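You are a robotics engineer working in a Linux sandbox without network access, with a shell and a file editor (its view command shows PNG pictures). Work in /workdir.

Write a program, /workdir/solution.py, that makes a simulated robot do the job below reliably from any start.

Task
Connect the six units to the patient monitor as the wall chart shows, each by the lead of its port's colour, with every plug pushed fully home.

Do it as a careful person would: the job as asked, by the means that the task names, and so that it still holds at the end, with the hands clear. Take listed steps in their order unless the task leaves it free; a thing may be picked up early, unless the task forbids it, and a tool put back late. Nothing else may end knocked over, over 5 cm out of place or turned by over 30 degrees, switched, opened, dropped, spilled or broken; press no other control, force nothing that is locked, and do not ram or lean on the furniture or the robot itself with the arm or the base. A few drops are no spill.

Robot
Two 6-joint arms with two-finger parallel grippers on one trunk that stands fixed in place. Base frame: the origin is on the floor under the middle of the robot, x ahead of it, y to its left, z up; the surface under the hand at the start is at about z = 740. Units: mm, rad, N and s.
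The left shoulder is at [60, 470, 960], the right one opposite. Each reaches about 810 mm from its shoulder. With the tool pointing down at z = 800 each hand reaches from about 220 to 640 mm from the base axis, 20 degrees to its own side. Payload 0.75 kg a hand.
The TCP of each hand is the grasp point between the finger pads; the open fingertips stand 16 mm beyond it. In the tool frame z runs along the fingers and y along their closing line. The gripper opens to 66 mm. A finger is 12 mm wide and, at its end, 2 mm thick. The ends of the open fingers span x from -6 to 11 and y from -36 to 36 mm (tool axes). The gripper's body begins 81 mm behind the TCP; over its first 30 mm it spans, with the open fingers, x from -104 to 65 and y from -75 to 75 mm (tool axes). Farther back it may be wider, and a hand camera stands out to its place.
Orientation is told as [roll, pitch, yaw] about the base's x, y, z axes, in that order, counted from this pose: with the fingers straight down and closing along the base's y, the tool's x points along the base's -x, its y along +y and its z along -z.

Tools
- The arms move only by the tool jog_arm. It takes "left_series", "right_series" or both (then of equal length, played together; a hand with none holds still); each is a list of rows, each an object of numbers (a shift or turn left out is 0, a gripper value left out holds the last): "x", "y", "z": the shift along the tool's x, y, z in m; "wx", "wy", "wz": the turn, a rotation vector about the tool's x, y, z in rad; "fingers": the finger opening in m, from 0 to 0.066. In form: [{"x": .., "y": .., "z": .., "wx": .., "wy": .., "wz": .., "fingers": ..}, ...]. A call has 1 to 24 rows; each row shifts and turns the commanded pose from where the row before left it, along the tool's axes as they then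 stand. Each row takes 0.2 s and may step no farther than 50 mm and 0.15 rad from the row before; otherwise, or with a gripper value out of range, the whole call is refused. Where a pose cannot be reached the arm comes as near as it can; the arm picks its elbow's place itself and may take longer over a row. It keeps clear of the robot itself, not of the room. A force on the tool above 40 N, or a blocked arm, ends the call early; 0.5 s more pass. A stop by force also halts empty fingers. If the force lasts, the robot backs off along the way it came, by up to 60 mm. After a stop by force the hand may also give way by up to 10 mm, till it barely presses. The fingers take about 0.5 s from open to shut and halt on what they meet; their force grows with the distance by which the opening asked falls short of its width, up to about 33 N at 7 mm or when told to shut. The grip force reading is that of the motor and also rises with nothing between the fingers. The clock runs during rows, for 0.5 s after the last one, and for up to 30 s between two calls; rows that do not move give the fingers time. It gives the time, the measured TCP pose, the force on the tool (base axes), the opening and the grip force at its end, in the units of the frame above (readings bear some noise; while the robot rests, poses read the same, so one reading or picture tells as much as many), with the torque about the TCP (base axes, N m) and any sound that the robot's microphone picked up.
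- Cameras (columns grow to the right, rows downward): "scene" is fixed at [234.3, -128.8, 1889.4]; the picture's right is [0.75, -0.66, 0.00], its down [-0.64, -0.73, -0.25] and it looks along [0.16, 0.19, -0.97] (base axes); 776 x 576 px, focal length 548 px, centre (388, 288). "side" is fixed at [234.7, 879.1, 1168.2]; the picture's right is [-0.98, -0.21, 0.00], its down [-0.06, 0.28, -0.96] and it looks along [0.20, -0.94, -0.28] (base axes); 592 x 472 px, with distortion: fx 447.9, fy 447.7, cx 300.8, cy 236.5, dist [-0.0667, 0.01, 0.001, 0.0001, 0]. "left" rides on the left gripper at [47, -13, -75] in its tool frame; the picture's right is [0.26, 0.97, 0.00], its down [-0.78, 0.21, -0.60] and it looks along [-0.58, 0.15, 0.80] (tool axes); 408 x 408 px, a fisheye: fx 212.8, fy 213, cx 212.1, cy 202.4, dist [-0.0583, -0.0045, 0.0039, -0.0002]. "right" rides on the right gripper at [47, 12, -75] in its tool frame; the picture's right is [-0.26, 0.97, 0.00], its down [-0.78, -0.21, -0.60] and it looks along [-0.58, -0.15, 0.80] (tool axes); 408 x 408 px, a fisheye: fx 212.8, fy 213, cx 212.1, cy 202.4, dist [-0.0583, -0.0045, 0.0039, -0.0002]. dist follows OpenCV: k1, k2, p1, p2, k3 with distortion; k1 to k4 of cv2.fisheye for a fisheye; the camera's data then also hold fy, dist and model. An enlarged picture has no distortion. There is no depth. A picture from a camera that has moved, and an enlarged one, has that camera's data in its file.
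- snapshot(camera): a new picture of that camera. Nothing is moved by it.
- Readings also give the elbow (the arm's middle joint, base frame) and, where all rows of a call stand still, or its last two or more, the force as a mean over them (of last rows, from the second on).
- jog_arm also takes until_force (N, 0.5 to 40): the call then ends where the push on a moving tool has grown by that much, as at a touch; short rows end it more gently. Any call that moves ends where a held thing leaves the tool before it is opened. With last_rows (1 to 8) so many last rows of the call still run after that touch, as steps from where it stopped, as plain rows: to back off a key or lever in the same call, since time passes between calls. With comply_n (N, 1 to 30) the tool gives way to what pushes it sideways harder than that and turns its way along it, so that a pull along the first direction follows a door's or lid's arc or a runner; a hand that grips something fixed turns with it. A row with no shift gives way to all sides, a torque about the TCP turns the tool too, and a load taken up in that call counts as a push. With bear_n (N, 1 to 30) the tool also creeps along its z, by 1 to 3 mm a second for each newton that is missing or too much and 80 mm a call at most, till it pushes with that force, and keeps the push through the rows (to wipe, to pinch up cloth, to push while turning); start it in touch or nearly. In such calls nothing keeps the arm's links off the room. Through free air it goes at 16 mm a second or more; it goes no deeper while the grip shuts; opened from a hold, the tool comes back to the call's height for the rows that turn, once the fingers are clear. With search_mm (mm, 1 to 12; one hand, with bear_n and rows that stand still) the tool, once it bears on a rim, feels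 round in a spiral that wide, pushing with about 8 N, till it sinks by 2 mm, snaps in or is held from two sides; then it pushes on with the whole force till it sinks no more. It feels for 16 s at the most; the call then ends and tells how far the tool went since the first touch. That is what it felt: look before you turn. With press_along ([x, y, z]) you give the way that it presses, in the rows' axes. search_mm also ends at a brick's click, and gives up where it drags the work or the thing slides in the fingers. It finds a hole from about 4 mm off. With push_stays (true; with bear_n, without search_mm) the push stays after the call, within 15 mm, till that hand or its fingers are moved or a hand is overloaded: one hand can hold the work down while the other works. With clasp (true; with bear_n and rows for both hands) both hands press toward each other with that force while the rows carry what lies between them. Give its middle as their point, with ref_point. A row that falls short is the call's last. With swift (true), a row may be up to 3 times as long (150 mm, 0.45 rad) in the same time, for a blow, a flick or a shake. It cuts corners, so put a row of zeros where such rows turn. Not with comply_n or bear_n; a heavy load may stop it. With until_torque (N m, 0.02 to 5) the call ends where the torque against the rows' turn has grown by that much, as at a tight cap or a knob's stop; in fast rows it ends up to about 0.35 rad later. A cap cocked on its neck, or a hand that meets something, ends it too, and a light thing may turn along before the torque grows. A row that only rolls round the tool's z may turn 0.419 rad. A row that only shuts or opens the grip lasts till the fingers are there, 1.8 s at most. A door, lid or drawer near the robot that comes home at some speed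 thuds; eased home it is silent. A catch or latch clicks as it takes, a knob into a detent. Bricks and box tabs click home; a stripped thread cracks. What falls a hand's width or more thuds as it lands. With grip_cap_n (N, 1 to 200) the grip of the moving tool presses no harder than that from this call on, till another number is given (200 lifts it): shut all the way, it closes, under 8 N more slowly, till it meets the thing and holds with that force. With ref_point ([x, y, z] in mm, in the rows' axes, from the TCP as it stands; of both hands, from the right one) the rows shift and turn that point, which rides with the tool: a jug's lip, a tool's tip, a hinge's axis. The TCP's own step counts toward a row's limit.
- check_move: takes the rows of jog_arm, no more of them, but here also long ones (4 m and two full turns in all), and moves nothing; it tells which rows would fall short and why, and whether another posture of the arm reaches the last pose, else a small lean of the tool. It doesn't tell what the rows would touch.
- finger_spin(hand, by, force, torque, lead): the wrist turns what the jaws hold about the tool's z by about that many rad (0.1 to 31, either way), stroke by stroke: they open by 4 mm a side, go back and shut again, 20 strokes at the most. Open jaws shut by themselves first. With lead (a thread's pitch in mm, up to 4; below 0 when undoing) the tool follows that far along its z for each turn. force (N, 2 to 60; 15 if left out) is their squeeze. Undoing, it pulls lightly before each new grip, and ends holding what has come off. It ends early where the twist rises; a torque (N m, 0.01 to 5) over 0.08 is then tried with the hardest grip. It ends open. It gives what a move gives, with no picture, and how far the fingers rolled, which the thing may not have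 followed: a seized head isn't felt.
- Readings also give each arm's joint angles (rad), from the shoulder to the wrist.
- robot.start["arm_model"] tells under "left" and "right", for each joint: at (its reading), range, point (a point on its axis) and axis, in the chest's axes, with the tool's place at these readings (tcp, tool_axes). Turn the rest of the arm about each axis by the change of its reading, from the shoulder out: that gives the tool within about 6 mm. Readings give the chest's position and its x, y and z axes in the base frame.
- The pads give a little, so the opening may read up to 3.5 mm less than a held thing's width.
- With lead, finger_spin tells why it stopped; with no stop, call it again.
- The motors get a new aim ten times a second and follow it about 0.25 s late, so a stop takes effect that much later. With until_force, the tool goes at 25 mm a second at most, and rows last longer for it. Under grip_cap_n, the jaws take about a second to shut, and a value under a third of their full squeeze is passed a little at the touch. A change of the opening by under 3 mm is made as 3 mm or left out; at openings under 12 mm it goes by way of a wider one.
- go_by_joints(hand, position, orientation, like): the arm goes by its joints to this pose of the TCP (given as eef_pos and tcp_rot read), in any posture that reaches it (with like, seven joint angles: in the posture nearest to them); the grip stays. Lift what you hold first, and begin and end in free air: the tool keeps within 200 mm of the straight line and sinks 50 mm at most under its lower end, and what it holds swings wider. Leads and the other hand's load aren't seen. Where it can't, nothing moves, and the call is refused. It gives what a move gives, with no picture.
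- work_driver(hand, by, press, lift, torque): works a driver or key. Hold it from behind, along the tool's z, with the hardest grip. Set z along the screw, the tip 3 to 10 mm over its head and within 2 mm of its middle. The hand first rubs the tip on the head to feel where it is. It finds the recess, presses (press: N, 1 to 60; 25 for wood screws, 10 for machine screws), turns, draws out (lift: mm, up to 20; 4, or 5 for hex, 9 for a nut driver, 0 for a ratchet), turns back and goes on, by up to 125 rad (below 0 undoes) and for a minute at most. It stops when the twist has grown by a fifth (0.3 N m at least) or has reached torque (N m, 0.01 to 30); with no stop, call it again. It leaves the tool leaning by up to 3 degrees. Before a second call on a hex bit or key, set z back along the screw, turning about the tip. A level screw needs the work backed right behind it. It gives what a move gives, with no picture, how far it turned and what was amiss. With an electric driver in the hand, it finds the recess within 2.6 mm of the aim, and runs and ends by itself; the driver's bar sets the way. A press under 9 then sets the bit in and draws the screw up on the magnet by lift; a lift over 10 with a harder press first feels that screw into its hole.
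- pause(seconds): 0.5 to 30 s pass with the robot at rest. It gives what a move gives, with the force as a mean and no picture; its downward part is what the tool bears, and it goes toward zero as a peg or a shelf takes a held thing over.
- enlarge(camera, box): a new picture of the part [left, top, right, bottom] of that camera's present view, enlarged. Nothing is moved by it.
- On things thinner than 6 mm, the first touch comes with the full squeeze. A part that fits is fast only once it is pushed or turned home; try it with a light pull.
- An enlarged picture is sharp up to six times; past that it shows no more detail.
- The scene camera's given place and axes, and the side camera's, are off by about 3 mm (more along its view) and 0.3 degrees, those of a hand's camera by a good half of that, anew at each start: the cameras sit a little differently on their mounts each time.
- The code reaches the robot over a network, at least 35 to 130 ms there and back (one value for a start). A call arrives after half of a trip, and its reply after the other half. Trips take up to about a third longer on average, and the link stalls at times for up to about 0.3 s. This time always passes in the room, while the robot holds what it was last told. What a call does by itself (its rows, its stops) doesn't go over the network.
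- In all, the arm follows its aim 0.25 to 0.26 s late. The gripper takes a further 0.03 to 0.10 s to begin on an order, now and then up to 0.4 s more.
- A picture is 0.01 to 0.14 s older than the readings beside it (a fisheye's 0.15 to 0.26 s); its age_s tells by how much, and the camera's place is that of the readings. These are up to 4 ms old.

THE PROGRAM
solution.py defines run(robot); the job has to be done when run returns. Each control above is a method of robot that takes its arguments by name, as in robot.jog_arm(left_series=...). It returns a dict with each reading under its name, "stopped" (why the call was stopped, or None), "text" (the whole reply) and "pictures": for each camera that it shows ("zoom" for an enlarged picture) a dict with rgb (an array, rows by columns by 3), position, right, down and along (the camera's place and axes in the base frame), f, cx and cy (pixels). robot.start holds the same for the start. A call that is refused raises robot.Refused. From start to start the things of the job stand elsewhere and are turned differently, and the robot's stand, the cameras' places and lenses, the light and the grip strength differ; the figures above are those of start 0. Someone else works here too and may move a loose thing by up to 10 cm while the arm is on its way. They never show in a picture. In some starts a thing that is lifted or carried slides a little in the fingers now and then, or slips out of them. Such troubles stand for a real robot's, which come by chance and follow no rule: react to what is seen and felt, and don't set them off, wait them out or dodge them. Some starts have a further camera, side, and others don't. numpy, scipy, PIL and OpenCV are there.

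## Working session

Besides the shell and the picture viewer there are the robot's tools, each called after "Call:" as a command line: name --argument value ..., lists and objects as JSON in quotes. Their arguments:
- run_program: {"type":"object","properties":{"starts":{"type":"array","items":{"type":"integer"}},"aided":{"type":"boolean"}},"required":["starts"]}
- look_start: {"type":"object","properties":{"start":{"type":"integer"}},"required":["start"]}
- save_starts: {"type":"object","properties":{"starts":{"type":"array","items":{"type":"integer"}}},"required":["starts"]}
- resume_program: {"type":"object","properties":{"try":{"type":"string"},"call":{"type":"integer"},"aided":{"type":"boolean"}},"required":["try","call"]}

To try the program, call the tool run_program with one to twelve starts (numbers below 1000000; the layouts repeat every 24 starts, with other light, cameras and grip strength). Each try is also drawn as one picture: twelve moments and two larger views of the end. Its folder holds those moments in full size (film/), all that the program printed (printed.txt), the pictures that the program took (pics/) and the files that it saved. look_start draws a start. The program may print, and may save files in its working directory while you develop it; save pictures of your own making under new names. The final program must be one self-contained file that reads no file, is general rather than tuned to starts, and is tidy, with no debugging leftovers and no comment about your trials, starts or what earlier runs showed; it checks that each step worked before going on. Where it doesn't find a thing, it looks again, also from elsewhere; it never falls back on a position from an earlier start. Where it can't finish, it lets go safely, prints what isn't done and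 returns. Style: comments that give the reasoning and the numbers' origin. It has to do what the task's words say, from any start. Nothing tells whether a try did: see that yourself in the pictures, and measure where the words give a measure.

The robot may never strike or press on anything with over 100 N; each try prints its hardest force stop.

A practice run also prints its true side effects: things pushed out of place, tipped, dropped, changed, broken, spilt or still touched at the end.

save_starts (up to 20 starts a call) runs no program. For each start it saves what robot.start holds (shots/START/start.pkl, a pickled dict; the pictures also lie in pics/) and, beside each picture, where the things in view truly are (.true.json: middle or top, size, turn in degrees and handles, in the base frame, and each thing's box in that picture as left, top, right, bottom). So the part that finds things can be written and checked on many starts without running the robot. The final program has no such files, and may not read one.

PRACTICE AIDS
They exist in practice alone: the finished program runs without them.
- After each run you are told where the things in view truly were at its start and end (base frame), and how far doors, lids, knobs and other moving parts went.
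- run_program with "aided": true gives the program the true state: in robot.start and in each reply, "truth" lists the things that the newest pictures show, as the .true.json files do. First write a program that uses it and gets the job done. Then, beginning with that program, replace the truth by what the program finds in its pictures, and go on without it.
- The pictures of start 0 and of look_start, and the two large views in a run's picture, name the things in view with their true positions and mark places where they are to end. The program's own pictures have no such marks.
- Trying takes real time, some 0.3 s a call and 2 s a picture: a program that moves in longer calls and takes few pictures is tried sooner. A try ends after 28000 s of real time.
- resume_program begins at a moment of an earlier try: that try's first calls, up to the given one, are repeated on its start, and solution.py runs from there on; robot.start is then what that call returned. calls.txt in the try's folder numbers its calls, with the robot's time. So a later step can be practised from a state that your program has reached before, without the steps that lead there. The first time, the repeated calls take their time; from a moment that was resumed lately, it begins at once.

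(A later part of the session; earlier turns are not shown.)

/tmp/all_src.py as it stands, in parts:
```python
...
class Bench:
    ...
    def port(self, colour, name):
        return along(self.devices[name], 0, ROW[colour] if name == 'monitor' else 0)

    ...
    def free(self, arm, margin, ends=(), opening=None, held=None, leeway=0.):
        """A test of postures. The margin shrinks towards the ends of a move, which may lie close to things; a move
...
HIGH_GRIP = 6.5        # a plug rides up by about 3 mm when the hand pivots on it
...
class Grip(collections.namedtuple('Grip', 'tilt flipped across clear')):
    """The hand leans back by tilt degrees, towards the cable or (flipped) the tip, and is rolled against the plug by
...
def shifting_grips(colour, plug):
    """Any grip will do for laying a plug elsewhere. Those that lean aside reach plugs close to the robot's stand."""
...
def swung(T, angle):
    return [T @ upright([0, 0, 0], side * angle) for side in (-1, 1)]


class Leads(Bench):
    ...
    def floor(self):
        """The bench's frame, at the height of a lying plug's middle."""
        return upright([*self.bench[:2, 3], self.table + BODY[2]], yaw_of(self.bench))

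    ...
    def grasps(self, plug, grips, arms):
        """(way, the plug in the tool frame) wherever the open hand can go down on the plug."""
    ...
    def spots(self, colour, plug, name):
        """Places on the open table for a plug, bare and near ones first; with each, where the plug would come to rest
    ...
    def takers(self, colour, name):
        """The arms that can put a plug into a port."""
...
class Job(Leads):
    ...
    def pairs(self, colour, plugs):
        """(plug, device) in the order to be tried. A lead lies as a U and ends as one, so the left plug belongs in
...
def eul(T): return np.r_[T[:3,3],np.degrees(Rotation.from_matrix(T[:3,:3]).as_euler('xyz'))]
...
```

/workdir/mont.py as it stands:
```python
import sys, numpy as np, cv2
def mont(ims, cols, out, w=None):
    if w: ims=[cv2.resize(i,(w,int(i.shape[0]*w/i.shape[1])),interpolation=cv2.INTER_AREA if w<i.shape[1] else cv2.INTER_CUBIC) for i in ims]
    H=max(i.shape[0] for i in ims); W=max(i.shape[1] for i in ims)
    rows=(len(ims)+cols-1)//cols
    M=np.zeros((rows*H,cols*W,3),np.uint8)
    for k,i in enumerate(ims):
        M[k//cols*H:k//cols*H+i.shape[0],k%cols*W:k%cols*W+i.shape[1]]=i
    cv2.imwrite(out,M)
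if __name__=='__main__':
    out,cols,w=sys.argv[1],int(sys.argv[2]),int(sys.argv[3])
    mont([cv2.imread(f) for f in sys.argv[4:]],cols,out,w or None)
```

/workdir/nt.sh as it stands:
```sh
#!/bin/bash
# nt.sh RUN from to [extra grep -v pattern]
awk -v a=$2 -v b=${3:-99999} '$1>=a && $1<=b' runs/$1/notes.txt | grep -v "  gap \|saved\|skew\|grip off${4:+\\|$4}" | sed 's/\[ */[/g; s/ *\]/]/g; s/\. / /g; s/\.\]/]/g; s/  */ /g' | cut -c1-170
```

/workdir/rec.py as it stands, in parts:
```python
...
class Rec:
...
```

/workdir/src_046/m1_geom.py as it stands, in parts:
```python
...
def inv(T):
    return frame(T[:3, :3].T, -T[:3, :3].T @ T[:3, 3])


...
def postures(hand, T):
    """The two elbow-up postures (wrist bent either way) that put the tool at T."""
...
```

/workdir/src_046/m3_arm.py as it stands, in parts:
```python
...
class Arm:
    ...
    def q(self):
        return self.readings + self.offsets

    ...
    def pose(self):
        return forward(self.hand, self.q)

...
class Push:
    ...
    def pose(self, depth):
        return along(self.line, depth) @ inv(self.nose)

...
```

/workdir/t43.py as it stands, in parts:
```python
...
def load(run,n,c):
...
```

View /workdir/v/a.png

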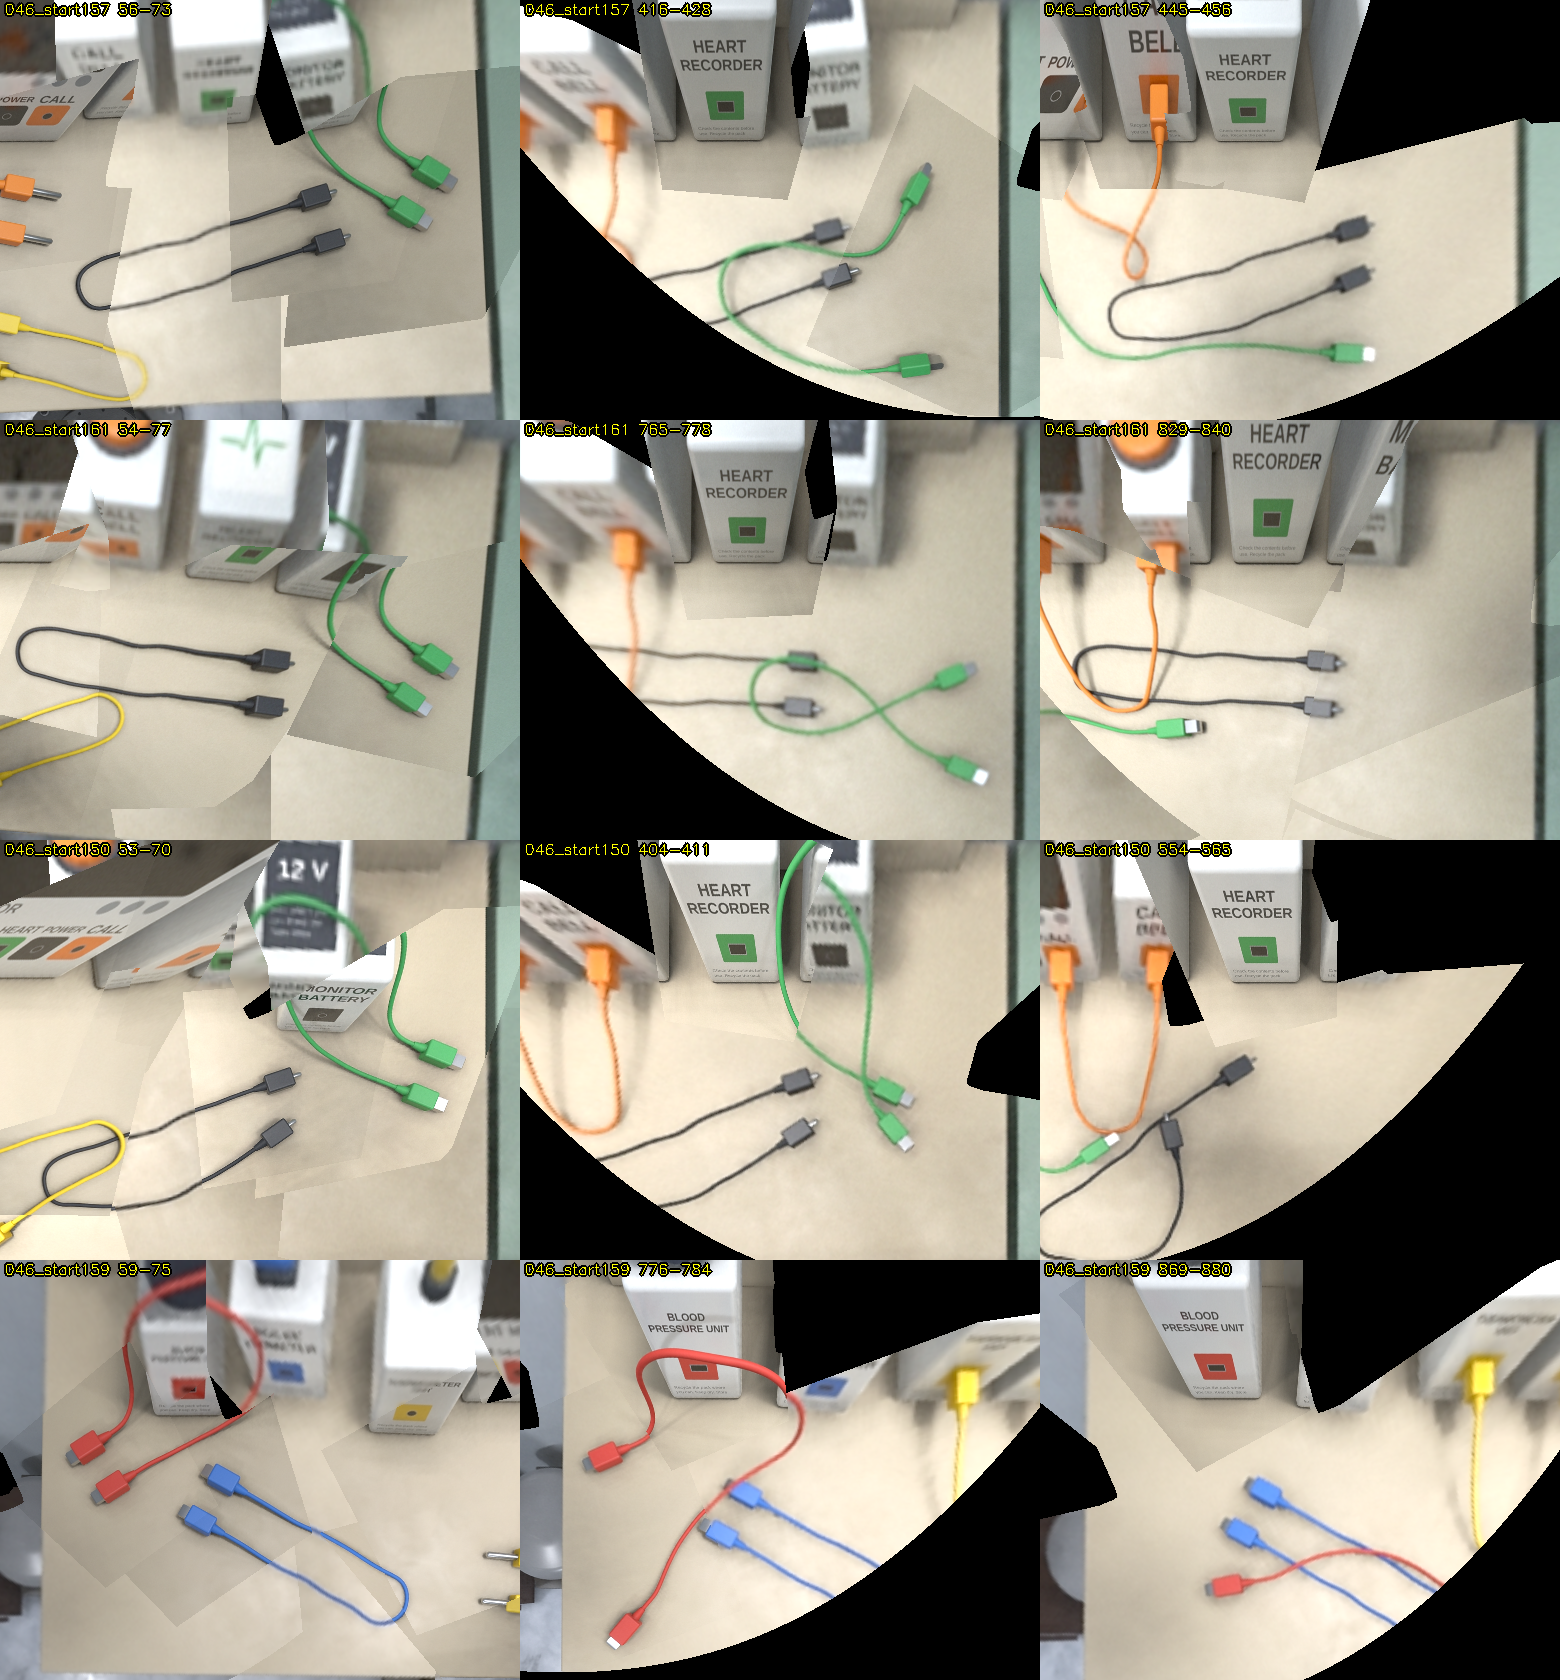

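```bash
cd /workdir && cat t59.py; cat > t62.py <<'E'
import glob,re
for f in sorted(glob.glob('runs/04[1-6]_start*/notes.txt')):
    L=[re.sub(r'[\[\]]',' ',l).split() for l in open(f)]
    way=None
    for i,l in enumerate(L):
        if len(l)<2: continue
        if l[1] in('WAY','ROUND'): way=l
        if l[1]=='near' and way:
            roll=float(l[13])
            if abs(roll)>25 and abs(roll)<80:
                nx=[m for m in L[i+1:i+8] if m[1] in('shut','STEPWISE','TROUBLE','pivoted')][:3]
                print(f[5:17],l[0],way[2],'roll %.0f pitch %s z %s'%(roll,l[14],l[12]),way[10],way[11:15],[' '.join(m[1:5]) if m[1]=='shut' else m[1][:4]+(' '+m[2] if m[1]=='pivoted' else '') for m in nx])
E
python3 t62.py | sed "s/'//g"
```

```text
import glob,re,collections,sys,numpy as np
st=collections.defaultdict(collections.Counter);det=[]
for d in sorted(glob.glob('runs/'+sys.argv[1])):
    L=open(d+'/notes.txt').read().split('\n');cur=None
    for l in L:
        if re.match(r'\d+ (WAY|ROUND)',l):
            b=re.findall(r'\[([^\]]*)\]',l);e=[float(x) for x in b[0].split()];g=[float(x) for x in b[1].split()]
            cur=(int(abs(round((g[2]+e[3])/10))*10),abs(e[3])>12 and abs(e[3])<78),l;beside=0
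        elif re.match(r'\d+ (TUG|CHECK)',l): cur=None
        elif cur and ' beside ' in l: beside=float(l.split()[-1])
        elif cur and (' in hand' in l or 'pivoted' in l or ' fit ' in l): st[cur[0]]['ok']+=1;cur=None
        elif cur and 'TROUBLE' in l:
            t=l.split('TROUBLE ')[1];k='zero' if 'on 0 mm' in t else 'under' if 'under the' in t else 'shut' if 'shut on' in t else 'other'
            st[cur[0]][k]+=1
            if k!='other': det.append((k,d[5:],re.sub(r'\.? +',' ',cur[1])[:70],beside,t[16:26] if k=='shut' else ''))
            cur=None
for k in sorted(st): print(k,dict(st[k]))
for x in sorted(det): print(*x)
041_start74/ 875 black roll 32 pitch -10.4 z 752.2 right [45., 0., -33., 1.] [shut 21.1 of 21.2]
041_start75/ 563 blue roll 73 pitch 5. z 753.3 left [20., 0., -45., 6.] [shut 21.2 of 21.0, TROU]
041_start75/ 583 blue roll 71 pitch 3.7 z 753.4 left [45., 0., -42., 6.] [shut 20.8 of 21.1, TROU]
041_start75/ 637 blue roll 43 pitch 6.7 z 754.3 left [25., 0., -12., 1.] [shut 17.2 of 19.7]
041_start85/ 424 green roll -68 pitch 0.1 z 752.3 right [45., 0., 54., 6.] [shut 20.6 of 20.3, TROU]
041_start85/ 446 green roll -68 pitch -0. z 752.3 right [45., 0., 53., 6.] [shut 12.9 of 20.4, pivo 14.0, TROU]
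042_start106 337 yellow roll 50 pitch 16.6 z 754.7 left [45., 0., -49., 1.] [shut 20.7 of 20.7, shut 17.0 of 20.7]
043_start122 1017 black roll -54 pitch -3.1 z 751. right [45., 0., 46., 1.] [shut 21.1 of 20.9, TROU]
043_start122 1075 black roll -43 pitch -28.7 z 755.6 right [0., 0., 42., 6.] [shut 21.3 of 21.1, TROU, TROU]
043_start122 1123 black roll -52 pitch -28.6 z 755.9 right [0., 0., 52., 6.] [shut 20.8 of 20.5, TROU, TROU]
043_start126 351 yellow roll 36 pitch 10.1 z 754.3 left [45., 0., -36., 1.] [shut 17.0 of 21.2]
043_start133 446 green roll -66 pitch -0.9 z 751.1 right [20., 0., 90., 6.] [shut 13.0 of 14.0]
043_start133 482 green roll -40 pitch -0.4 z 751.8 left [20., 0., 10., 6.] [shut 16.9 of 19.5, pivo 17.6]
043_start137 986 green roll 69 pitch -1.6 z 749.2 right [20., 0., -90., 6.] [shut 12.8 of 14.0]
046_start150 447 green roll -35 pitch -1. z 751.6 left [45., 0., 6., 1.] [shut 19.0 of 18.9, shut 21.6 of 18.9, TROU]
046_start150 476 green roll -32 pitch -2.8 z 752.1 left [45, 0, 0, 1] [shut 19.0 of 18.0, shut 0.0 of 18.0, TROU]
046_start150 533 green roll -39 pitch -0.8 z 751.7 left [45., 0., 6., 1.] [shut 17.0 of 18.9]
046_start150 573 green roll -78 pitch -1.6 z 749.6 left [20., 0., 90., 6.] [shut 13.0 of 14.0]
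046_start150 598 green roll -76 pitch -0. z 751.2 right [20., 1., 90., 6.] [shut 13.0 of 14.0]
046_start153 439 blue roll -40 pitch -1. z 751.9 right [45., 0., 9., 1.] [shut 16.8 of 19.4]
046_start153 1302 blue roll 56 pitch 0.2 z 751.3 left [-25., 0., -58., 6.] [shut 12.9 of 19.9, pivo 13.8]
046_start153 1375 blue roll 42 pitch -0.3 z 751.8 left [45., 0., -39., 1.] [shut 21.2 of 21.2, shut 21.4 of 21.2, TROU]
046_start153 1411 blue roll 47 pitch -0.2 z 752.2 left [45., 0., -48., 1.] [shut 20.9 of 20.8, shut 12.9 of 20.8, TROU]
046_start153 1480 blue roll 33 pitch 0.1 z 751.5 left [45., 0., -2., 1.] [shut 16.8 of 18.4]
046_start157 433 green roll -64 pitch -1.2 z 752.4 right [20., 0., 90., 6.] [shut 12.9 of 14.0]
046_start157 487 green roll -64 pitch 0.5 z 751.8 left [30., 1., 70., 6.] [shut 12.9 of 18.2]
046_start157 530 green roll -67 pitch -0.7 z 752.1 right [20., 0., 90., 6.] [shut 12.9 of 14.0]
046_start157 577 green roll -68 pitch 0.7 z 751.7 right [20., 0., 90., 6.] [shut 12.9 of 14.0]
046_start157 604 green roll -65 pitch 0.3 z 752.6 right [30., 0., 78., 6.] [shut 13.2 of 16.7]
046_start157 637 green roll -60 pitch -0.5 z 751.8 right [20., 0., 90., 6.] [shut 12.9 of 14.0]
046_start157 942 green roll -57 pitch 0.6 z 753.1 right [20., 0., 26., 6.] [shut 21.0 of 21.0, TROU]
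046_start157 973 green roll -57 pitch 0.3 z 752.5 right [20., 0., 23., 6.] [shut 17.1 of 20.8, pivo 17.7]
046_start167 882 red roll -31 pitch -0.1 z 751.1 left [45., 0., 1., 1.] [shut 17.1 of 18.2]
```

```bash
cd /workdir
for r in 046_start150 043_start126 042_start102; do ./nt.sh $r 50 100 | grep "green"; done; sed -n 1,140p src/m2_vision.py
```

```text
67 fit green 138 0.98 [357, -374, 748, -2, 1, -115]
67 fit green 137 0.98 [398, -393, 748, -1, 1, -115]
73 fit green 141 0.95 [357, -373, 747, -4, 1, -115]
73 fit green 131 0.89 [398, -393, 747, -4, 0, -115]
73 ROUND green off [398 -393 747 -4 0 -115] right [20 0 0 6] [279 -373 -75]
89 fit green 91 0.94 [291, -347, 744, 7, 1, -133]
89 fit green 128 0.86 [370, -322, 746, -4, 1, -105]
67 fit green 140 0.99 [357, -374, 747, -2, 2, -115]
67 fit green 129 0.91 [399, -393, 747, -3, -1, -116]
73 fit green 142 0.95 [357, -373, 747, -3, 0, -115]
73 fit green 132 0.90 [399, -392, 748, -3, 1, -115]
73 ROUND green off [399 -392 748 -3 1 -115] right [20 0 0 6] [279 -373 -75]
88 fit green 113 0.99 [365, -321, 744, 86, -2, -119]
88 fit green 55 0.96 [277, -363, 750, -75, 0, -135]
89 fit green 83 0.99 [278, -364, 746, -75, 2, -134]
66 fit green 134 0.95 [356, -371, 752, -2, 4, -114]
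66 fit green 122 0.87 [399, -393, 748, -2, 0, -116]
72 fit green 127 0.96 [357, -373, 748, -4, 1, -115]
72 fit green 124 0.95 [401, -393, 743, -6, 3, -115]
72 ROUND green off [401 -393 743 -6 3 -115] right [20 0 0 6] [281 -372 -75]
89 fit green 92 0.94 [288, -348, 747, 0, 1, -135]
89 fit green 98 0.83 [370, -322, 748, -4, -1, -106]
89 fit green 43 0.41 [365, -322, 748, -2, 1, -17]
90 fit green 101 0.86 [371, -322, 744, -7, -4, -107]
from m1_geom import *

# ---------------------------------------------------------------- pictures
# A finger as two convex pieces in the tool frame, y counted outward from its pad.
FINGER = (np.array([[0, 0, 15], [10, 0, 15.5], [0, 2, 15], [10, 2, 15.5], [-21, 6, -54], [20, 5.5, -37],
                    [23, 20, -38], [-15, 20, -54], [20, 7, -60]]),
          np.array([[x, y, z] for y in (6.5, 34)
                    for x, z in ((20, -37), (28, -43), (32, -54), (28, -81), (-20, -81), (-20, -56))]))
FINGER_PLANES = [ConvexHull(piece).equations for piece in FINGER]
# Hue of each lead in degrees, and how far light and camera may shift it.
HUE = {'red': (4, 11), 'orange': (24, 10), 'yellow': (48, 12), 'green': (125, 35), 'blue': (219, 22)}
WHITE = np.array([1.03, 1, .95])  # the tint of the monitor's face that these hues go with


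def camera_pose(picture):
    axes = np.c_[picture['right'], picture['down'], picture['along']]
    return frame(Rotation.from_matrix(axes).as_matrix(), picture['position'])


class View:
    """A hand camera's picture, placed by the arm's joints and calibration rather than by the given pose."""

    def __init__(self, picture, arm):
        self.arm, self.readings, self.opening = arm, arm.readings.copy(), arm.opening
        self.rgb = np.float32(np.minimum(picture['rgb'] * arm.gains, 255 * arm.gains.min()))  # glare stays white
        self.size = np.array(self.rgb.shape[1::-1])
        self.f = np.array([picture['f'], picture.get('fy', picture['f'])])
        self.c = np.array([picture['cx'], picture['cy']])
        self.k = picture['dist'] if picture.get('model') == 'fisheye' else None
        self.place()

    def place(self):
        self.tool = forward(self.arm.hand, self.readings + self.arm.offsets)
        self.pose = self.tool @ self.arm.mount
        self.eye = self.pose[:3, 3]

    def bend(self, angle):
        return np.polyval([*self.k[::-1], 1], np.minimum(angle, 1.4) ** 2)

    def project(self, P):
        X = (P - self.eye) @ self.pose[:3, :3]
        if self.k is None:
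            return X[..., :2] / np.maximum(X[..., 2:], 1e-3) * self.f + self.c
        angle = np.arctan2(norm(X[..., :2]), X[..., 2])
        return unit(X[..., :2]) * (angle * self.bend(angle))[..., None] * self.f + self.c

    def rays(self, uv):
        m = (uv - self.c) / self.f
        z = np.ones_like(m[..., :1])
        if self.k is not None:
            angle = radius = norm(m)[..., None]
            for _ in range(6):
                angle = radius / self.bend(angle)
            m, z = unit(m) * np.sin(angle), np.cos(angle)
        return unit(np.concatenate([m, z], -1)) @ self.pose[:3, :3].T

    def on_level(self, uv, z):
        d = self.rays(uv)
        return self.eye + d * (z - self.eye[2]) / np.minimum(d[..., 2:], -1e-3)

    def inside(self, uv, margin=0):
        """Within the picture and within the lens's circle, which ends 1 rad off the axis."""
        radius = norm((uv - self.c) / self.f)
        return ((uv >= margin) & (uv <= self.size - 1 - margin)).all(-1) & (radius < (1.5 if self.k is None else .93))

    def behind_fingers(self, uv, margin=2.5):
        d = self.rays(uv) @ self.tool[:3, :3]
        hit = np.zeros(d.shape[:-1], bool)
        for side, planes in itertools.product((-1, 1), FINGER_PLANES):
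            eye = self.arm.mount[:3, 3] * [1, side, 1] - [0, self.opening / 2, 0]
            rate = (d * [1, side, 1]) @ planes[:, :3].T
            t = (margin - planes[:, :3] @ eye - planes[:, 3]) / np.where(np.abs(rate) < 1e-9, 1e-9, rate)
            hit |= np.where(rate < 0, t, 0).max(-1) < np.where(rate > 0, t, 1e9).min(-1)
        return hit

    def sample(self, uv, image):
        flat = np.clip(uv, -9, 9999).astype(np.float32).reshape(-1, uv.shape[-2], 2)
        values = np.concatenate([cv2.remap(image, part, None, cv2.INTER_LINEAR, borderMode=cv2.BORDER_REPLICATE)
                                 for part in np.array_split(flat, len(flat) // 30000 + 1)])
        return values.reshape(uv.shape[:-1] + image.shape[2:])

    def balance(self, P, share):
        """Takes a share of the camera's colour cast out of this and all later views; P are mostly white points."""
        uv = self.project(P)
        whites = self.sample(uv, self.rgb)[self.inside(uv) & ~self.behind_fingers(uv)]
        if len(whites) > len(P) / 2:
            cast = (np.median(whites, 0) + 1) / WHITE
            change = (cast.mean() / cast) ** share
            self.arm.gains, self.rgb = self.arm.gains * change, self.rgb * np.float32(change)

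    def cover(self, P, colour, black=.5):
        """How far each point is seen in a lead's colour. Against the table, which fills most views, black is half as
        bright; a glossy top two thirds."""
        rgb = self.sample(self.project(P), self.rgb)
        if colour == 'black':
            return ramp(rgb.max(-1) / np.percentile(self.rgb.max(-1), 70), black, black - .15) * pale(rgb)
        return likeness(rgb, colour)

    def clutter(self, P, own=None):
        """How far any lead covers each point. The own lead, which is about to move, counts less, and a point out of
        sight counts a little."""
        uv = self.project(P)
        covered = np.max([self.cover(P, colour) * (.3 if colour == own else 1) for colour in COLOURS], 0)
        return np.where(self.inside(uv) & ~self.behind_fingers(uv), covered, .05)


def ramp(x, low, high):
    return np.clip((x - low) / (high - low), 0, 1)


def likeness(rgb, colour):
    hsv = cv2.cvtColor(np.ascontiguousarray(rgb, np.float32).reshape(-1, 1, 3), cv2.COLOR_RGB2HSV).reshape(rgb.shape)
    hue, width = HUE[colour]
    off = np.abs((hsv[..., 0] - hue + 180) % 360 - 180) / width
    saturation = hsv[..., 1] * hsv[..., 2] / (hsv[..., 2] + 12)  # grain makes dark pixels look saturated
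    least = .38 if colour in ('orange', 'yellow') else .25       # the table is a pale tint of these two
    return ramp(off, 1.3, .7) * ramp(saturation, least, least + .18)


def pale(rgb):
    return ramp(np.ptp(rgb, axis=-1) / (rgb.max(-1) + 10), .35, .25)


def darker(a, b):
    return ramp(np.log((b.mean(-1) + 8) / (a.mean(-1) + 8)), 0, .45)


def dark_edge(inner, outer):
    return darker(inner, outer) * pale(outer)


def plate_edge(colour):
    if colour == 'black':  # the other plates are dark too, but their channels differ by over 0.3 of the face's white
        return lambda inner, outer: dark_edge(inner, outer) * ramp(np.ptp(inner, axis=-1) / (outer.mean(-1) + 5), .25, .16)
    return lambda inner, outer: (ramp(likeness(inner, colour) - likeness(outer, colour), 0, 1) * pale(outer)
                                 * (outer.mean(-1) > inner.min(-1)))


def plug_edge(colour, faint=False):
    """With faint, any step in brightness counts in part: a held plug is seen against plates of its own colour and
```

```bash
cd /workdir && cat t43.py t61.py; ls runs/046_start150/film | head -20
```

```text
from rec import *
import time
def show(B,w):
    F=inv(B.floor());return w and (w.arm.hand,np.round(w.grip).astype(int).tolist(),'' if w.spot is None else eul(F@w.spot)[[0,1,5]].round().astype(int).tolist(),'pivot' if w.then else '' if w.spot is None else 'RELEASE')
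def load(run,n,c):
    R=Rec(run);B=R.at(n);B.strayed=getattr(B,'strayed',{});B.tugs=getattr(B,'tugs',collections.Counter())
    s=max(i for i,(m,k,r) in enumerate(R.log[:n+1]) if m=='snapshot');B.survey=R.view(s,R.at(s))
    L=[l.replace('[',' ').replace(']',' ').replace(',',' ').split() for l in R.notes];n0=max(k for k in R.states if k<=n)
    fs=sorted([m for m in L if m[1]=='fit' and m[2]==c and n0<=int(m[0])<=n],key=lambda m:-float(m[4]))
    P=[]
    for m in fs:
        T=fromeul(np.array(m[5:11],float))
        if len(P)<2-len(B.seats(c)) and all(norm((T-U)[:2,3])>15 for U in P): P.append(T)
    B.loose[c]=P;return R,B
if __name__=='__main__':
  for run,n,c in eval(sys.argv[1]):
    R,B=load(run,n,c);F=inv(B.floor());pairs=B.pairs(c,B.loose[c])
    hooked=B.strayed[c] and c not in SHORT and not B.seats(c);print(run,n,c,'hooked',hooked)
    for plug,name in pairs:
        t=time.time();w=hooked and B.way_by_pivot(c,plug,name,beyond=440) or B.way(c,plug,name)
        print('  ',name,eul(F@plug)[[0,1,5]].round(),'under' if B.under_cables(plug[:3,3],15) else '',[a.hand for a in B.takers(c,name)],*(show(B,w) or ['NONE']),'%.0fs'%(time.time()-t),flush=True)
from rec import *
for d in sorted(glob.glob('runs/04[2-3]*')):
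    R=Rec(d[5:]);n=R.calls('ORDER')
    if n:
        B=R.at(n[0]);old=B.colours;B.sort_leads()
        if B.draped or tuple(old)!=tuple(B.colours): print(d,B.draped,[c[:3] for c in old],[c[:3] for c in B.colours])
00_0s.png
01_54s.png
02_114s.png
03_189s.png
04_294s.png
05_457s.png
06_736s.png
07_910s.png
08_1129s.png
09_1390s.png
10_1712s.png
11_2019s.png
```

```bash
cd /workdir && export OMP_NUM_THREADS=1; cat > t63.py <<'E'
from t43 import *
R,B=load('046_start153',378,'blue');F=inv(B.floor());c='blue'
print(eul(B.floor()).round(),[ (k,eul(F@T)[[0,1,5]].round()) for k,T in B.devices.items()])
for plug in B.loose[c]:
    print(eul(F@plug).round())
    print([ (w.arm.hand,np.round(w.grip).astype(int).tolist()) for w,_ in B.grasps(plug,shifting_grips(c,plug),B.arms)])
    a=B.arms[0]
    for g in shifting_grips(c,plug)[:8:2]:
        print(g,[ (q.round(2),B.free(a,0,opening=25)(q[None])[0]) for q in a.postures(g.pose(plug,B.table))])
plug=B.pairs(c,B.loose[c])[0][0]
grips=[Grip(t,False,0,HIGH_GRIP) for t in (20,0,45)]
k=0
for spot,rest in B.spots(c,plug,'monitor'):
    if rest is not None:
        ok=[''.join(str(int(any(B.grasps(T,grips,[a])))) for T in swung(rest,.44)+[rest,spot]) for a in B.arms]
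        if ok[0].count('1')>=2 or ok[1]=='1111':
            print(eul(F@spot)[[0,1,5]].round(),eul(F@rest)[[0,1,5]].round(),ok);k+=1
            if k>20: break
E
python3 t63.py; grep -n "LIMIT\|RANGE\|def postures" -A3 src/m1_geom.py src/m3_arm.py | head -40
```

```text
[525. -32. 747.   0.   0.  11.] [('monitor', array([ 1.,  1., -0.])), ('orange', array([  -1., -176.,   -5.])), ('green', array([  -1., -278.,   -1.])), ('black', array([  -6., -374.,  -28.])), ('yellow', array([  1., 190.,  -0.])), ('blue', array([ -2., 293.,  -2.])), ('red', array([ -2., 389.,   2.]))]
[-64. 280.  -1.   6.   0. 109.]
[('left', [30, 1, -12, 6]), ('left', [30, 1, -12, 6]), ('left', [0, 0, -20, 6]), ('left', [0, 1, -20, 6]), ('left', [0, 0, -28, 6]), ('left', [0, 0, -28, 6]), ('left', [0, 1, -28, 6]), ('left', [30, 0, -28, 6]), ('left', [30, 1, -28, 6]), ('left', [30, 1, -28, 6])]
Grip(tilt=20, flipped=False, across=0, clear=6.5) [(array([-0.62,  0.78,  1.44,  0.05,  1.28, -2.72]), np.False_)]
Grip(tilt=0, flipped=False, across=0, clear=6.5) [(array([-0.55,  0.6 ,  1.76, -0.12,  0.83, -2.56]), np.False_)]
Grip(tilt=45, flipped=False, across=0, clear=6.5) [(array([-0.68,  1.11,  0.93,  0.19,  1.87, -2.75]), np.False_)]
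Grip(tilt=-25, flipped=False, across=0, clear=6.5) [(array([-0.44,  0.5 ,  2.09, -0.96,  0.4 , -1.69]), np.False_), (array([-0.44,  0.5 ,  2.09,  2.19, -0.4 ,  1.45]), np.False_)]
[-123.  281.   -6.    0.    1.  112.]
[('left', [20, 0, 0, 6]), ('left', [20, 1, 0, 6]), ('left', [20, 1, 0, 6]), ('left', [0, 0, 0, 6]), ('left', [0, 1, 0, 6]), ('left', [45, 1, 0, 6]), ('left', [-25, 0, 0, 6]), ('left', [-25, 0, 0, 6]), ('left', [-25, 1, 0, 6]), ('left', [0, 0, -12, 6]), ('left', [0, 1, -12, 6]), ('left', [30, 0, -12, 6]), ('left', [30, 1, -12, 6]), ('left', [30, 1, -12, 6]), ('left', [0, 0, 12, 6]), ('left', [0, 0, 12, 6]), ('left', [0, 1, 12, 6]), ('left', [0, 1, 12, 6]), ('left', [30, 0, 12, 6]), ('left', [30, 1, 12, 6]), ('left', [30, 1, 12, 6]), ('left', [0, 0, -20, 6]), ('left', [0, 0, -20, 6]), ('left', [0, 1, -20, 6]), ('left', [0, 1, -20, 6]), ('left', [30, 0, -20, 6]), ('left', [30, 1, -20, 6]), ('left', [30, 1, -20, 6]), ('left', [0, 0, 20, 6]), ('left', [0, 0, 20, 6]), ('left', [0, 1, 20, 6]), ('left', [0, 1, 20, 6]), ('left', [30, 1, 20, 6]), ('left', [30, 1, 20, 6]), ('left', [0, 0, -28, 6]), ('left', [0, 0, -28, 6]), ('left', [0, 1, -28, 6]), ('left', [0, 1, -28, 6]), ('left', [30, 0, -28, 6]), ('left', [30, 0, -28, 6]), ('left', [30, 1, -28, 6]), ('left', [30, 1, -28, 6]), ('left', [30, 1, 28, 6]), ('left', [30, 1, 28, 6])]
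Grip(tilt=20, flipped=False, across=0, clear=6.5) []
Grip(tilt=0, flipped=False, across=0, clear=6.5) [(array([-0.7 ,  0.5 ,  2.  , -0.01,  0.63, -2.84]), np.True_)]
Grip(tilt=45, flipped=False, across=0, clear=6.5) []
Grip(tilt=-25, flipped=False, across=0, clear=6.5) [(array([-0.62,  0.42,  2.32, -1.72,  0.16, -1.08]), np.True_), (array([-0.62,  0.42,  2.32,  1.42, -0.16,  2.07]), np.True_)]
[-94. 310. 109.] [-86. 302. 112.] ['1011', '0000']
[-94. 340. 109.] [-86. 325. 110.] ['1011', '0000']
[-94. 310.  89.] [-86. 302. 109.] ['1011', '0000']
[-94. 370. 109.] [-86. 347. 109.] ['1011', '0000']
[-94. 340.  89.] [-86. 325. 107.] ['1011', '0000']
[-94.  40.  69.] [-87.  94.  83.] ['1010', '1011']
[-64. 430. 109.] [-64. 392. 102.] ['0101', '0000']
[-94.  40.  89.] [-87.  94.  86.] ['1010', '1011']
[-94.  10.  69.] [-88.  64.  79.] ['1110', '1011']
[-94. 250.  89.] [-86. 257. 109.] ['1011', '0000']
[-94. 370.  89.] [-86. 347. 106.] ['1011', '0000']
[-64. 460.  89.] [-64. 415.  98.] ['1101', '0000']
[-94. 400. 109.] [-86. 370. 107.] ['1011', '0000']
[-94. 250. 109.] [-86. 257. 112.] ['1011', '0000']
[-94.  10.  89.] [-88.  64.  82.] ['1010', '1011']
[-64. 460. 109.] [-64. 415. 101.] ['0101', '0000']
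[-94. -20.  69.] [-88.  34.  75.] ['0000', '1111']
[-94.  10.  49.] [-88.  64.  76.] ['1110', '1111']
[-94. 400.  89.] [-86. 370. 104.] ['1111', '0000']
[-94. -20.  49.] [-88.  34.  72.] ['0000', '1111']
[-124.  340.  109.] [-109.  325.  115.] ['1011', '0000']
src/m1_geom.py:168:def postures(hand, T):
src/m1_geom.py-169-    """The two elbow-up postures (wrist bent either way) that put the tool at T."""
src/m1_geom.py-170-    w = T[:3, 3] - HAND * T[:3, 2] - SHOULDER[hand]
src/m1_geom.py-171-    upper, lean = norm(UPPER), np.arctan2(UPPER[0], UPPER[2])
--
src/m3_arm.py:160:    def postures(self, T):
src/m3_arm.py-161-        options = (wrap(q - self.offsets) + self.offsets for q in postures(self.hand, T))
src/m3_arm.py-162-        return [q for q in options if self.within(q)]
src/m3_arm.py-163-
```

```bash
cd /workdir && export OMP_NUM_THREADS=1; cat > t63.py <<'E'
from t43 import *
R,B=load('046_start153',378,'blue');F=inv(B.floor());c='blue'
plug=B.pairs(c,B.loose[c])[0][0]
print([a.hand for a in B.takers(c,'monitor')],eul(B.port(c,'monitor')).round())
E
python3 t63.py; sed -n 95,243p src/m3_arm.py
```

```text
['right'] [522. -13. 781.   0.   0.  11.]
        """Postures along straight lines from the posture q through the poses; None where the arm cannot follow."""
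        path = [q]
        for T in poses:
            start = forward(self.hand, path[-1])
            d = offset(start, T)
            n = int(max(norm(d[:3]) / 15, norm(d[3:]) / .08)) + 1
            for i in range(n):
                path.append(nearest(self.hand, nudge(start, d * (i + 1) / n), path[-1]))
                if path[-1] is None or not self.within(path[-1], .03):
                    return None
        return path[1:]

    def aims_to(self, T):
        """Commands that go straight to T. They keep the present lead over the arm, and take up the play of each
        joint that has to turn back, so that the tool does not drift sideways while that joint sticks."""
        aims, last, slack, path = [], self.q, self.slack, self.follow(self.q, [T])
        if path is None:
            raise Trouble(f'the {self.hand} arm cannot follow a line')
        lead = self.aim - self.q - self.give(self.q)[0] - slack
        for q in path:
            sag, play = self.give(q)
            slack = slack + (play * np.sign(q - last) - slack) * ramp(np.abs(q - last), .0008, .002)
            aims.append(q + lead + sag + slack)
            last = q
        return aims

    def glide(self, T, stride=16, **options):
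        self.send(self.steps(self.aims_to(T), stride), **options)

    def creep(self, T):
        """A short move to T. Rows scatter by a millimetre or two; an absolute command hardly does."""
        self.command(self.aims_to(T)[-1])

    def grip(self, opening, force=200):
        self.send([], rest=4, fingers=opening, grip_cap_n=force)

    def command(self, aim):
        """Sets the joints' command outright, after which it is known exactly."""
        T, play = forward(self.hand, aim), self.give(aim)[1]
        angles = Rotation.from_matrix(T[:3, :3] @ DOWN).as_euler('xyz')
        self.slack, self.aim = np.clip(self.slack + aim - self.aim, -play, play), aim
        self.move(self.robot.go_by_joints, hand=self.hand, position=T[:3, 3].tolist(), orientation=angles.tolist(),
                  like=np.insert(aim * SENSE[self.hand], 2, 0).tolist())

    def relax(self):
        """Takes the command back to where the arm is, so that it stops pushing and will not spring forward."""
        self.command(self.readings + self.give(self.q)[0])
        self.slack = np.zeros(6)

    def move(self, control, **arguments):
        try:
            self.read(control(**arguments))
        except self.robot.Refused as refusal:
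            raise Trouble(f'a move of the {self.hand} arm was refused: {refusal}') from None
        self.snapped |= 'heard: snap' in self.reply['text']
        short = any('out of reach' in key for key in self.reply)
        if self.reply['stopped'] or short or np.abs(self.aim - self.readings).max() > .6:
            self.aim = self.readings.copy()
            raise Trouble(f'the {self.hand} arm was stopped: {self.reply["stopped"] or "out of reach"}')

    def within(self, q, margin=.1):
        """The shoulder's range limits the reach at table height, so it is used almost to its end."""
        readings, margins = q - self.offsets, margin * np.array([1, .4, 1, 1, 1, 1])
        return ((readings > LOW + margins) & (readings < HIGH - margins)).all(-1)

    def postures(self, T):
        options = (wrap(q - self.offsets) + self.offsets for q in postures(self.hand, T))
        return [q for q in options if self.within(q)]

    def view(self, point=None, radius=40):
        """The whole fisheye picture, or an enlarged one of radius mm round a point."""
        if point is None:
            return View(self.robot.snapshot(camera=self.hand)['pictures'][self.hand], self)
        # The enlargement is a flat picture that takes in all of the box, so the box is found from its corners.
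        lens = View(self.lens, self)
        middle = apply(inv(lens.pose), point)
        reach = radius * norm(middle) / middle[2]
        corners = middle + reach * np.array([[-1, -1, 0], [-1, 1, 0], [1, -1, 0], [1, 1, 0]])
        corners = lens.project(apply(lens.pose, corners))
        width = int(lens.size.min())
        half = int(np.clip(np.abs(corners - corners.mean(0)).mean(), width / 12, width / 4))
        u, v = np.clip(corners.mean(0), half + width / 9, width * 8 / 9 - half).astype(int).tolist()
        reply = self.robot.enlarge(camera=self.hand, box=[u - half, v - half, u + half, v + half])
        return View(reply['pictures']['zoom'], self)


class Push:
    """A straight push: takes a frame of the tool (its nose) along the x axis of the frame line."""
    SOFTNESS = np.array([14., 3, 4, 14, 6, 14]) / 1e3  # rad that each joint gives to a N m
    WAIST_LEAD = .095                                  # at 0.12 rad the robot takes the arm for blocked

    def __init__(self, arm, nose, line):
        self.arm, self.nose, self.line = arm, nose, line
        self.lead, arm.snapped = arm.aim - arm.q, False

    @property
    def point(self):
        return (self.arm.pose @ self.nose)[:3, 3]

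    @property
    def tip(self):
        return apply(inv(self.line), self.point)

    def pose(self, depth):
        return along(self.line, depth) @ inv(self.nose)

    def posture(self, depth):
        q = nearest(self.arm.hand, self.pose(depth), self.arm.q)
        if q is None:
            raise Trouble(f'the {self.arm.hand} arm cannot reach so far')
        return q

    def line_up(self, gaps):
        """In even steps forward the joints' friction stays the same, and the lead that it takes can be learnt."""
        self.arm.glide(self.pose(-gaps[0]))
        self.arm.creep(self.pose(-gaps[1]))
        self.lead = self.arm.aim - self.arm.q
        for gap in gaps[2:]:
            self.arm.command(self.posture(-gap) + self.lead)
            self.lead += .5 * (self.arm.aim - self.arm.q - self.lead)
            note('   gap', gap, self.tip.round(1))  # DEV

    def step(self, length, force, slant=0., down=0.):
        """Goes on by length, pressing with force, slant times as much to the left and down N; gives the way made.

        The waist is twenty times softer than the arm is along its reach, so a command straight ahead would press
        away from the shoulder. Each joint is therefore led by what it gives under the force. What the waist may
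        not take of it is made up along the reach.
        """
        depth, point = self.tip[0], self.point
        points, axes, _, _ = links(self.arm.hand, self.arm.q)
        give = self.SOFTNESS[:, None] * np.cross(axes, point - points) * force / 1e3
        outward = (point - points[0]) * [1, 1, 0]
        straight = give @ level(self.line)[:3, :3] @ [1, slant, 0]
        reaching = give @ outward / (outward @ self.line[:3, 0])
        share = self.WAIST_LEAD / max(abs(straight[0]), self.WAIST_LEAD)
        lead = self.lead + share * straight + (1 - share) * reaching - give[:, 2] * down / force
        self.arm.command(self.posture(depth + length) + lead)
        note('   push', length, force, eul(inv(self.line) @ self.arm.pose @ self.nose).round(1), (self.arm.force @ self.line[:3, :3]).round(), '%.2f' % share, self.arm.opening, *extra(self.arm.reply))  # DEV
        return self.tip[0] - depth

    def strongest(self, slant):
        """The most force that the waist can take if the push may slant by so much."""
        ahead, aside, _ = np.abs((self.point - SHOULDER[self.arm.hand]) @ level(self.line)[:3, :3])
        return 1e3 * self.WAIST_LEAD / self.SOFTNESS[0] / max(1, aside - slant * ahead)

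    def withdraw(self, length):
        self.arm.relax()
        self.arm.glide(self.pose(self.tip[0] - length))
```

```bash
cd /workdir && export OMP_NUM_THREADS=1; cat pv.py; python3 - <<'E'
from rec import *
R=Rec('046_start153')
print([(i,m[0],k['camera'][0]) for i,(m,k,r) in enumerate(R.log) if m in('snapshot','enlarge') and (30<i<85 or 320<i<432)])
E
./nt.sh 046_start153 30 200 | grep "^[0-9]* \(yellow\|blue\|slack\|backed\|harm\|pieces\|fit blue\)"
```

```text
"""pv.py cols width RUN:[calls] ...: the pictures taken at (or last before) these calls"""
from rec import *
ims=[]
for a in sys.argv[3:]:
    run,cs=a.split(':');R=Rec(run);have=[i+R.base for i,(n,k,r) in enumerate(R.log) if n in('snapshot','enlarge') and k['camera'] in SHOULDER]
    for c in eval(cs):
        for n in ([h for h in have if c[0]<=h<=c[1]] if isinstance(c,tuple) else [max(h for h in have if h<=c)]):
            ims.append(draw(R.view(n),None,'%s %d'%(run[4:],n),int(sys.argv[2])))
mont(ims,int(sys.argv[1]),'v/a.png')
[(31, 'e', 'r'), (33, 'e', 'r'), (35, 'e', 'r'), (37, 'e', 'r'), (40, 'e', 'r'), (42, 'e', 'r'), (44, 'e', 'r'), (47, 'e', 'r'), (49, 'e', 'r'), (51, 'e', 'r'), (54, 'e', 'l'), (56, 'e', 'l'), (58, 's', 'l'), (59, 'e', 'l'), (60, 'e', 'l'), (61, 'e', 'l'), (63, 's', 'l'), (64, 'e', 'l'), (65, 'e', 'l'), (67, 's', 'l'), (68, 'e', 'l'), (69, 'e', 'l'), (70, 'e', 'l'), (73, 's', 'r'), (74, 'e', 'r'), (76, 's', 'r'), (78, 's', 'r'), (79, 'e', 'r'), (81, 'e', 'r'), (83, 's', 'r'), (84, 'e', 'r'), (325, 'e', 'l'), (327, 's', 'l'), (328, 'e', 'l'), (330, 's', 'l'), (331, 'e', 'l'), (333, 'e', 'l'), (335, 'e', 'l'), (346, 'e', 'l'), (349, 'e', 'l'), (350, 'e', 'l'), (374, 'e', 'l'), (376, 's', 'l'), (377, 'e', 'l'), (378, 'e', 'l'), (380, 'e', 'l'), (382, 'e', 'l'), (388, 'e', 'l'), (391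, 'e', 'r'), (393, 'e', 'r'), (396, 'e', 'l'), (398, 's', 'l'), (399, 'e', 'l'), (400, 'e', 'l'), (401, 'e', 'l'), (403, 's', 'l'), (404, 'e', 'l'), (407, 'e', 'l'), (409, 'e', 'l'), (420, 'e', 'l'), (423, 'e', 'r'), (425, 'e', 'r'), (428, 'e', 'l'), (430, 's', 'l'), (431, 'e', 'l')]
54 yellow 96 1.00 [-4.49 195.84 0.39 0 0.01 -3.45]
54 blue 96 1.00 [11.82 293.95 0.72 -0.01 0.04 -3.58]
60 fit blue 88 0.77 [315, 241, 744, 6, 2, 90]
60 fit blue 94 0.82 [361, 242, 745, 3, 6, 88]
61 fit blue 99 0.70 [314, 243, 748, 3, -2, 91]
61 fit blue 98 0.88 [361, 242, 745, -68, 6, 88]
61 fit blue 10 0.00 [321, 150, 748, -1, 1, -90]
64 fit blue 70 0.91 [316, 244, 742, -9, -18, 94]
81 pieces yellow [4320, 0]
86 pieces orange [3145, 2983, 0, 0]
119 backed monitor [12.2 2.2 -0.2]
132 backed monitor [9.8 -3.2 -4.3]
143 backed monitor [-0.9 2.1 -0.2]
145 slack black 22
156 backed black [22.3 3.98 -4.34] slack 3
158 slack orange 3
158 slack green 0
158 slack yellow 23
170 backed yellow [22.62 -4.94 -1.96] slack 1
172 slack red 21
181 backed red [20.35 -4.26 -2.89] slack 1
183 slack blue 8
191 backed blue [8.38 -5.75 -1.79] slack 1
193 harm {'yel>ora': 6.0, 'red>yel': 3.5, 'red>blu': 2.0, 'blu>yel': 1.3, 'blu>ora': 1.0, 'gre>bla': 2.0, 'gre>ora': 1.0, 'bla>ora': 2.0}
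```

```bash
cd /workdir && export OMP_NUM_THREADS=1; python3 pv.py 4 360 "046_start153:[54,60,63,325,327,350,377,428]"
```

```text
(no output)
```

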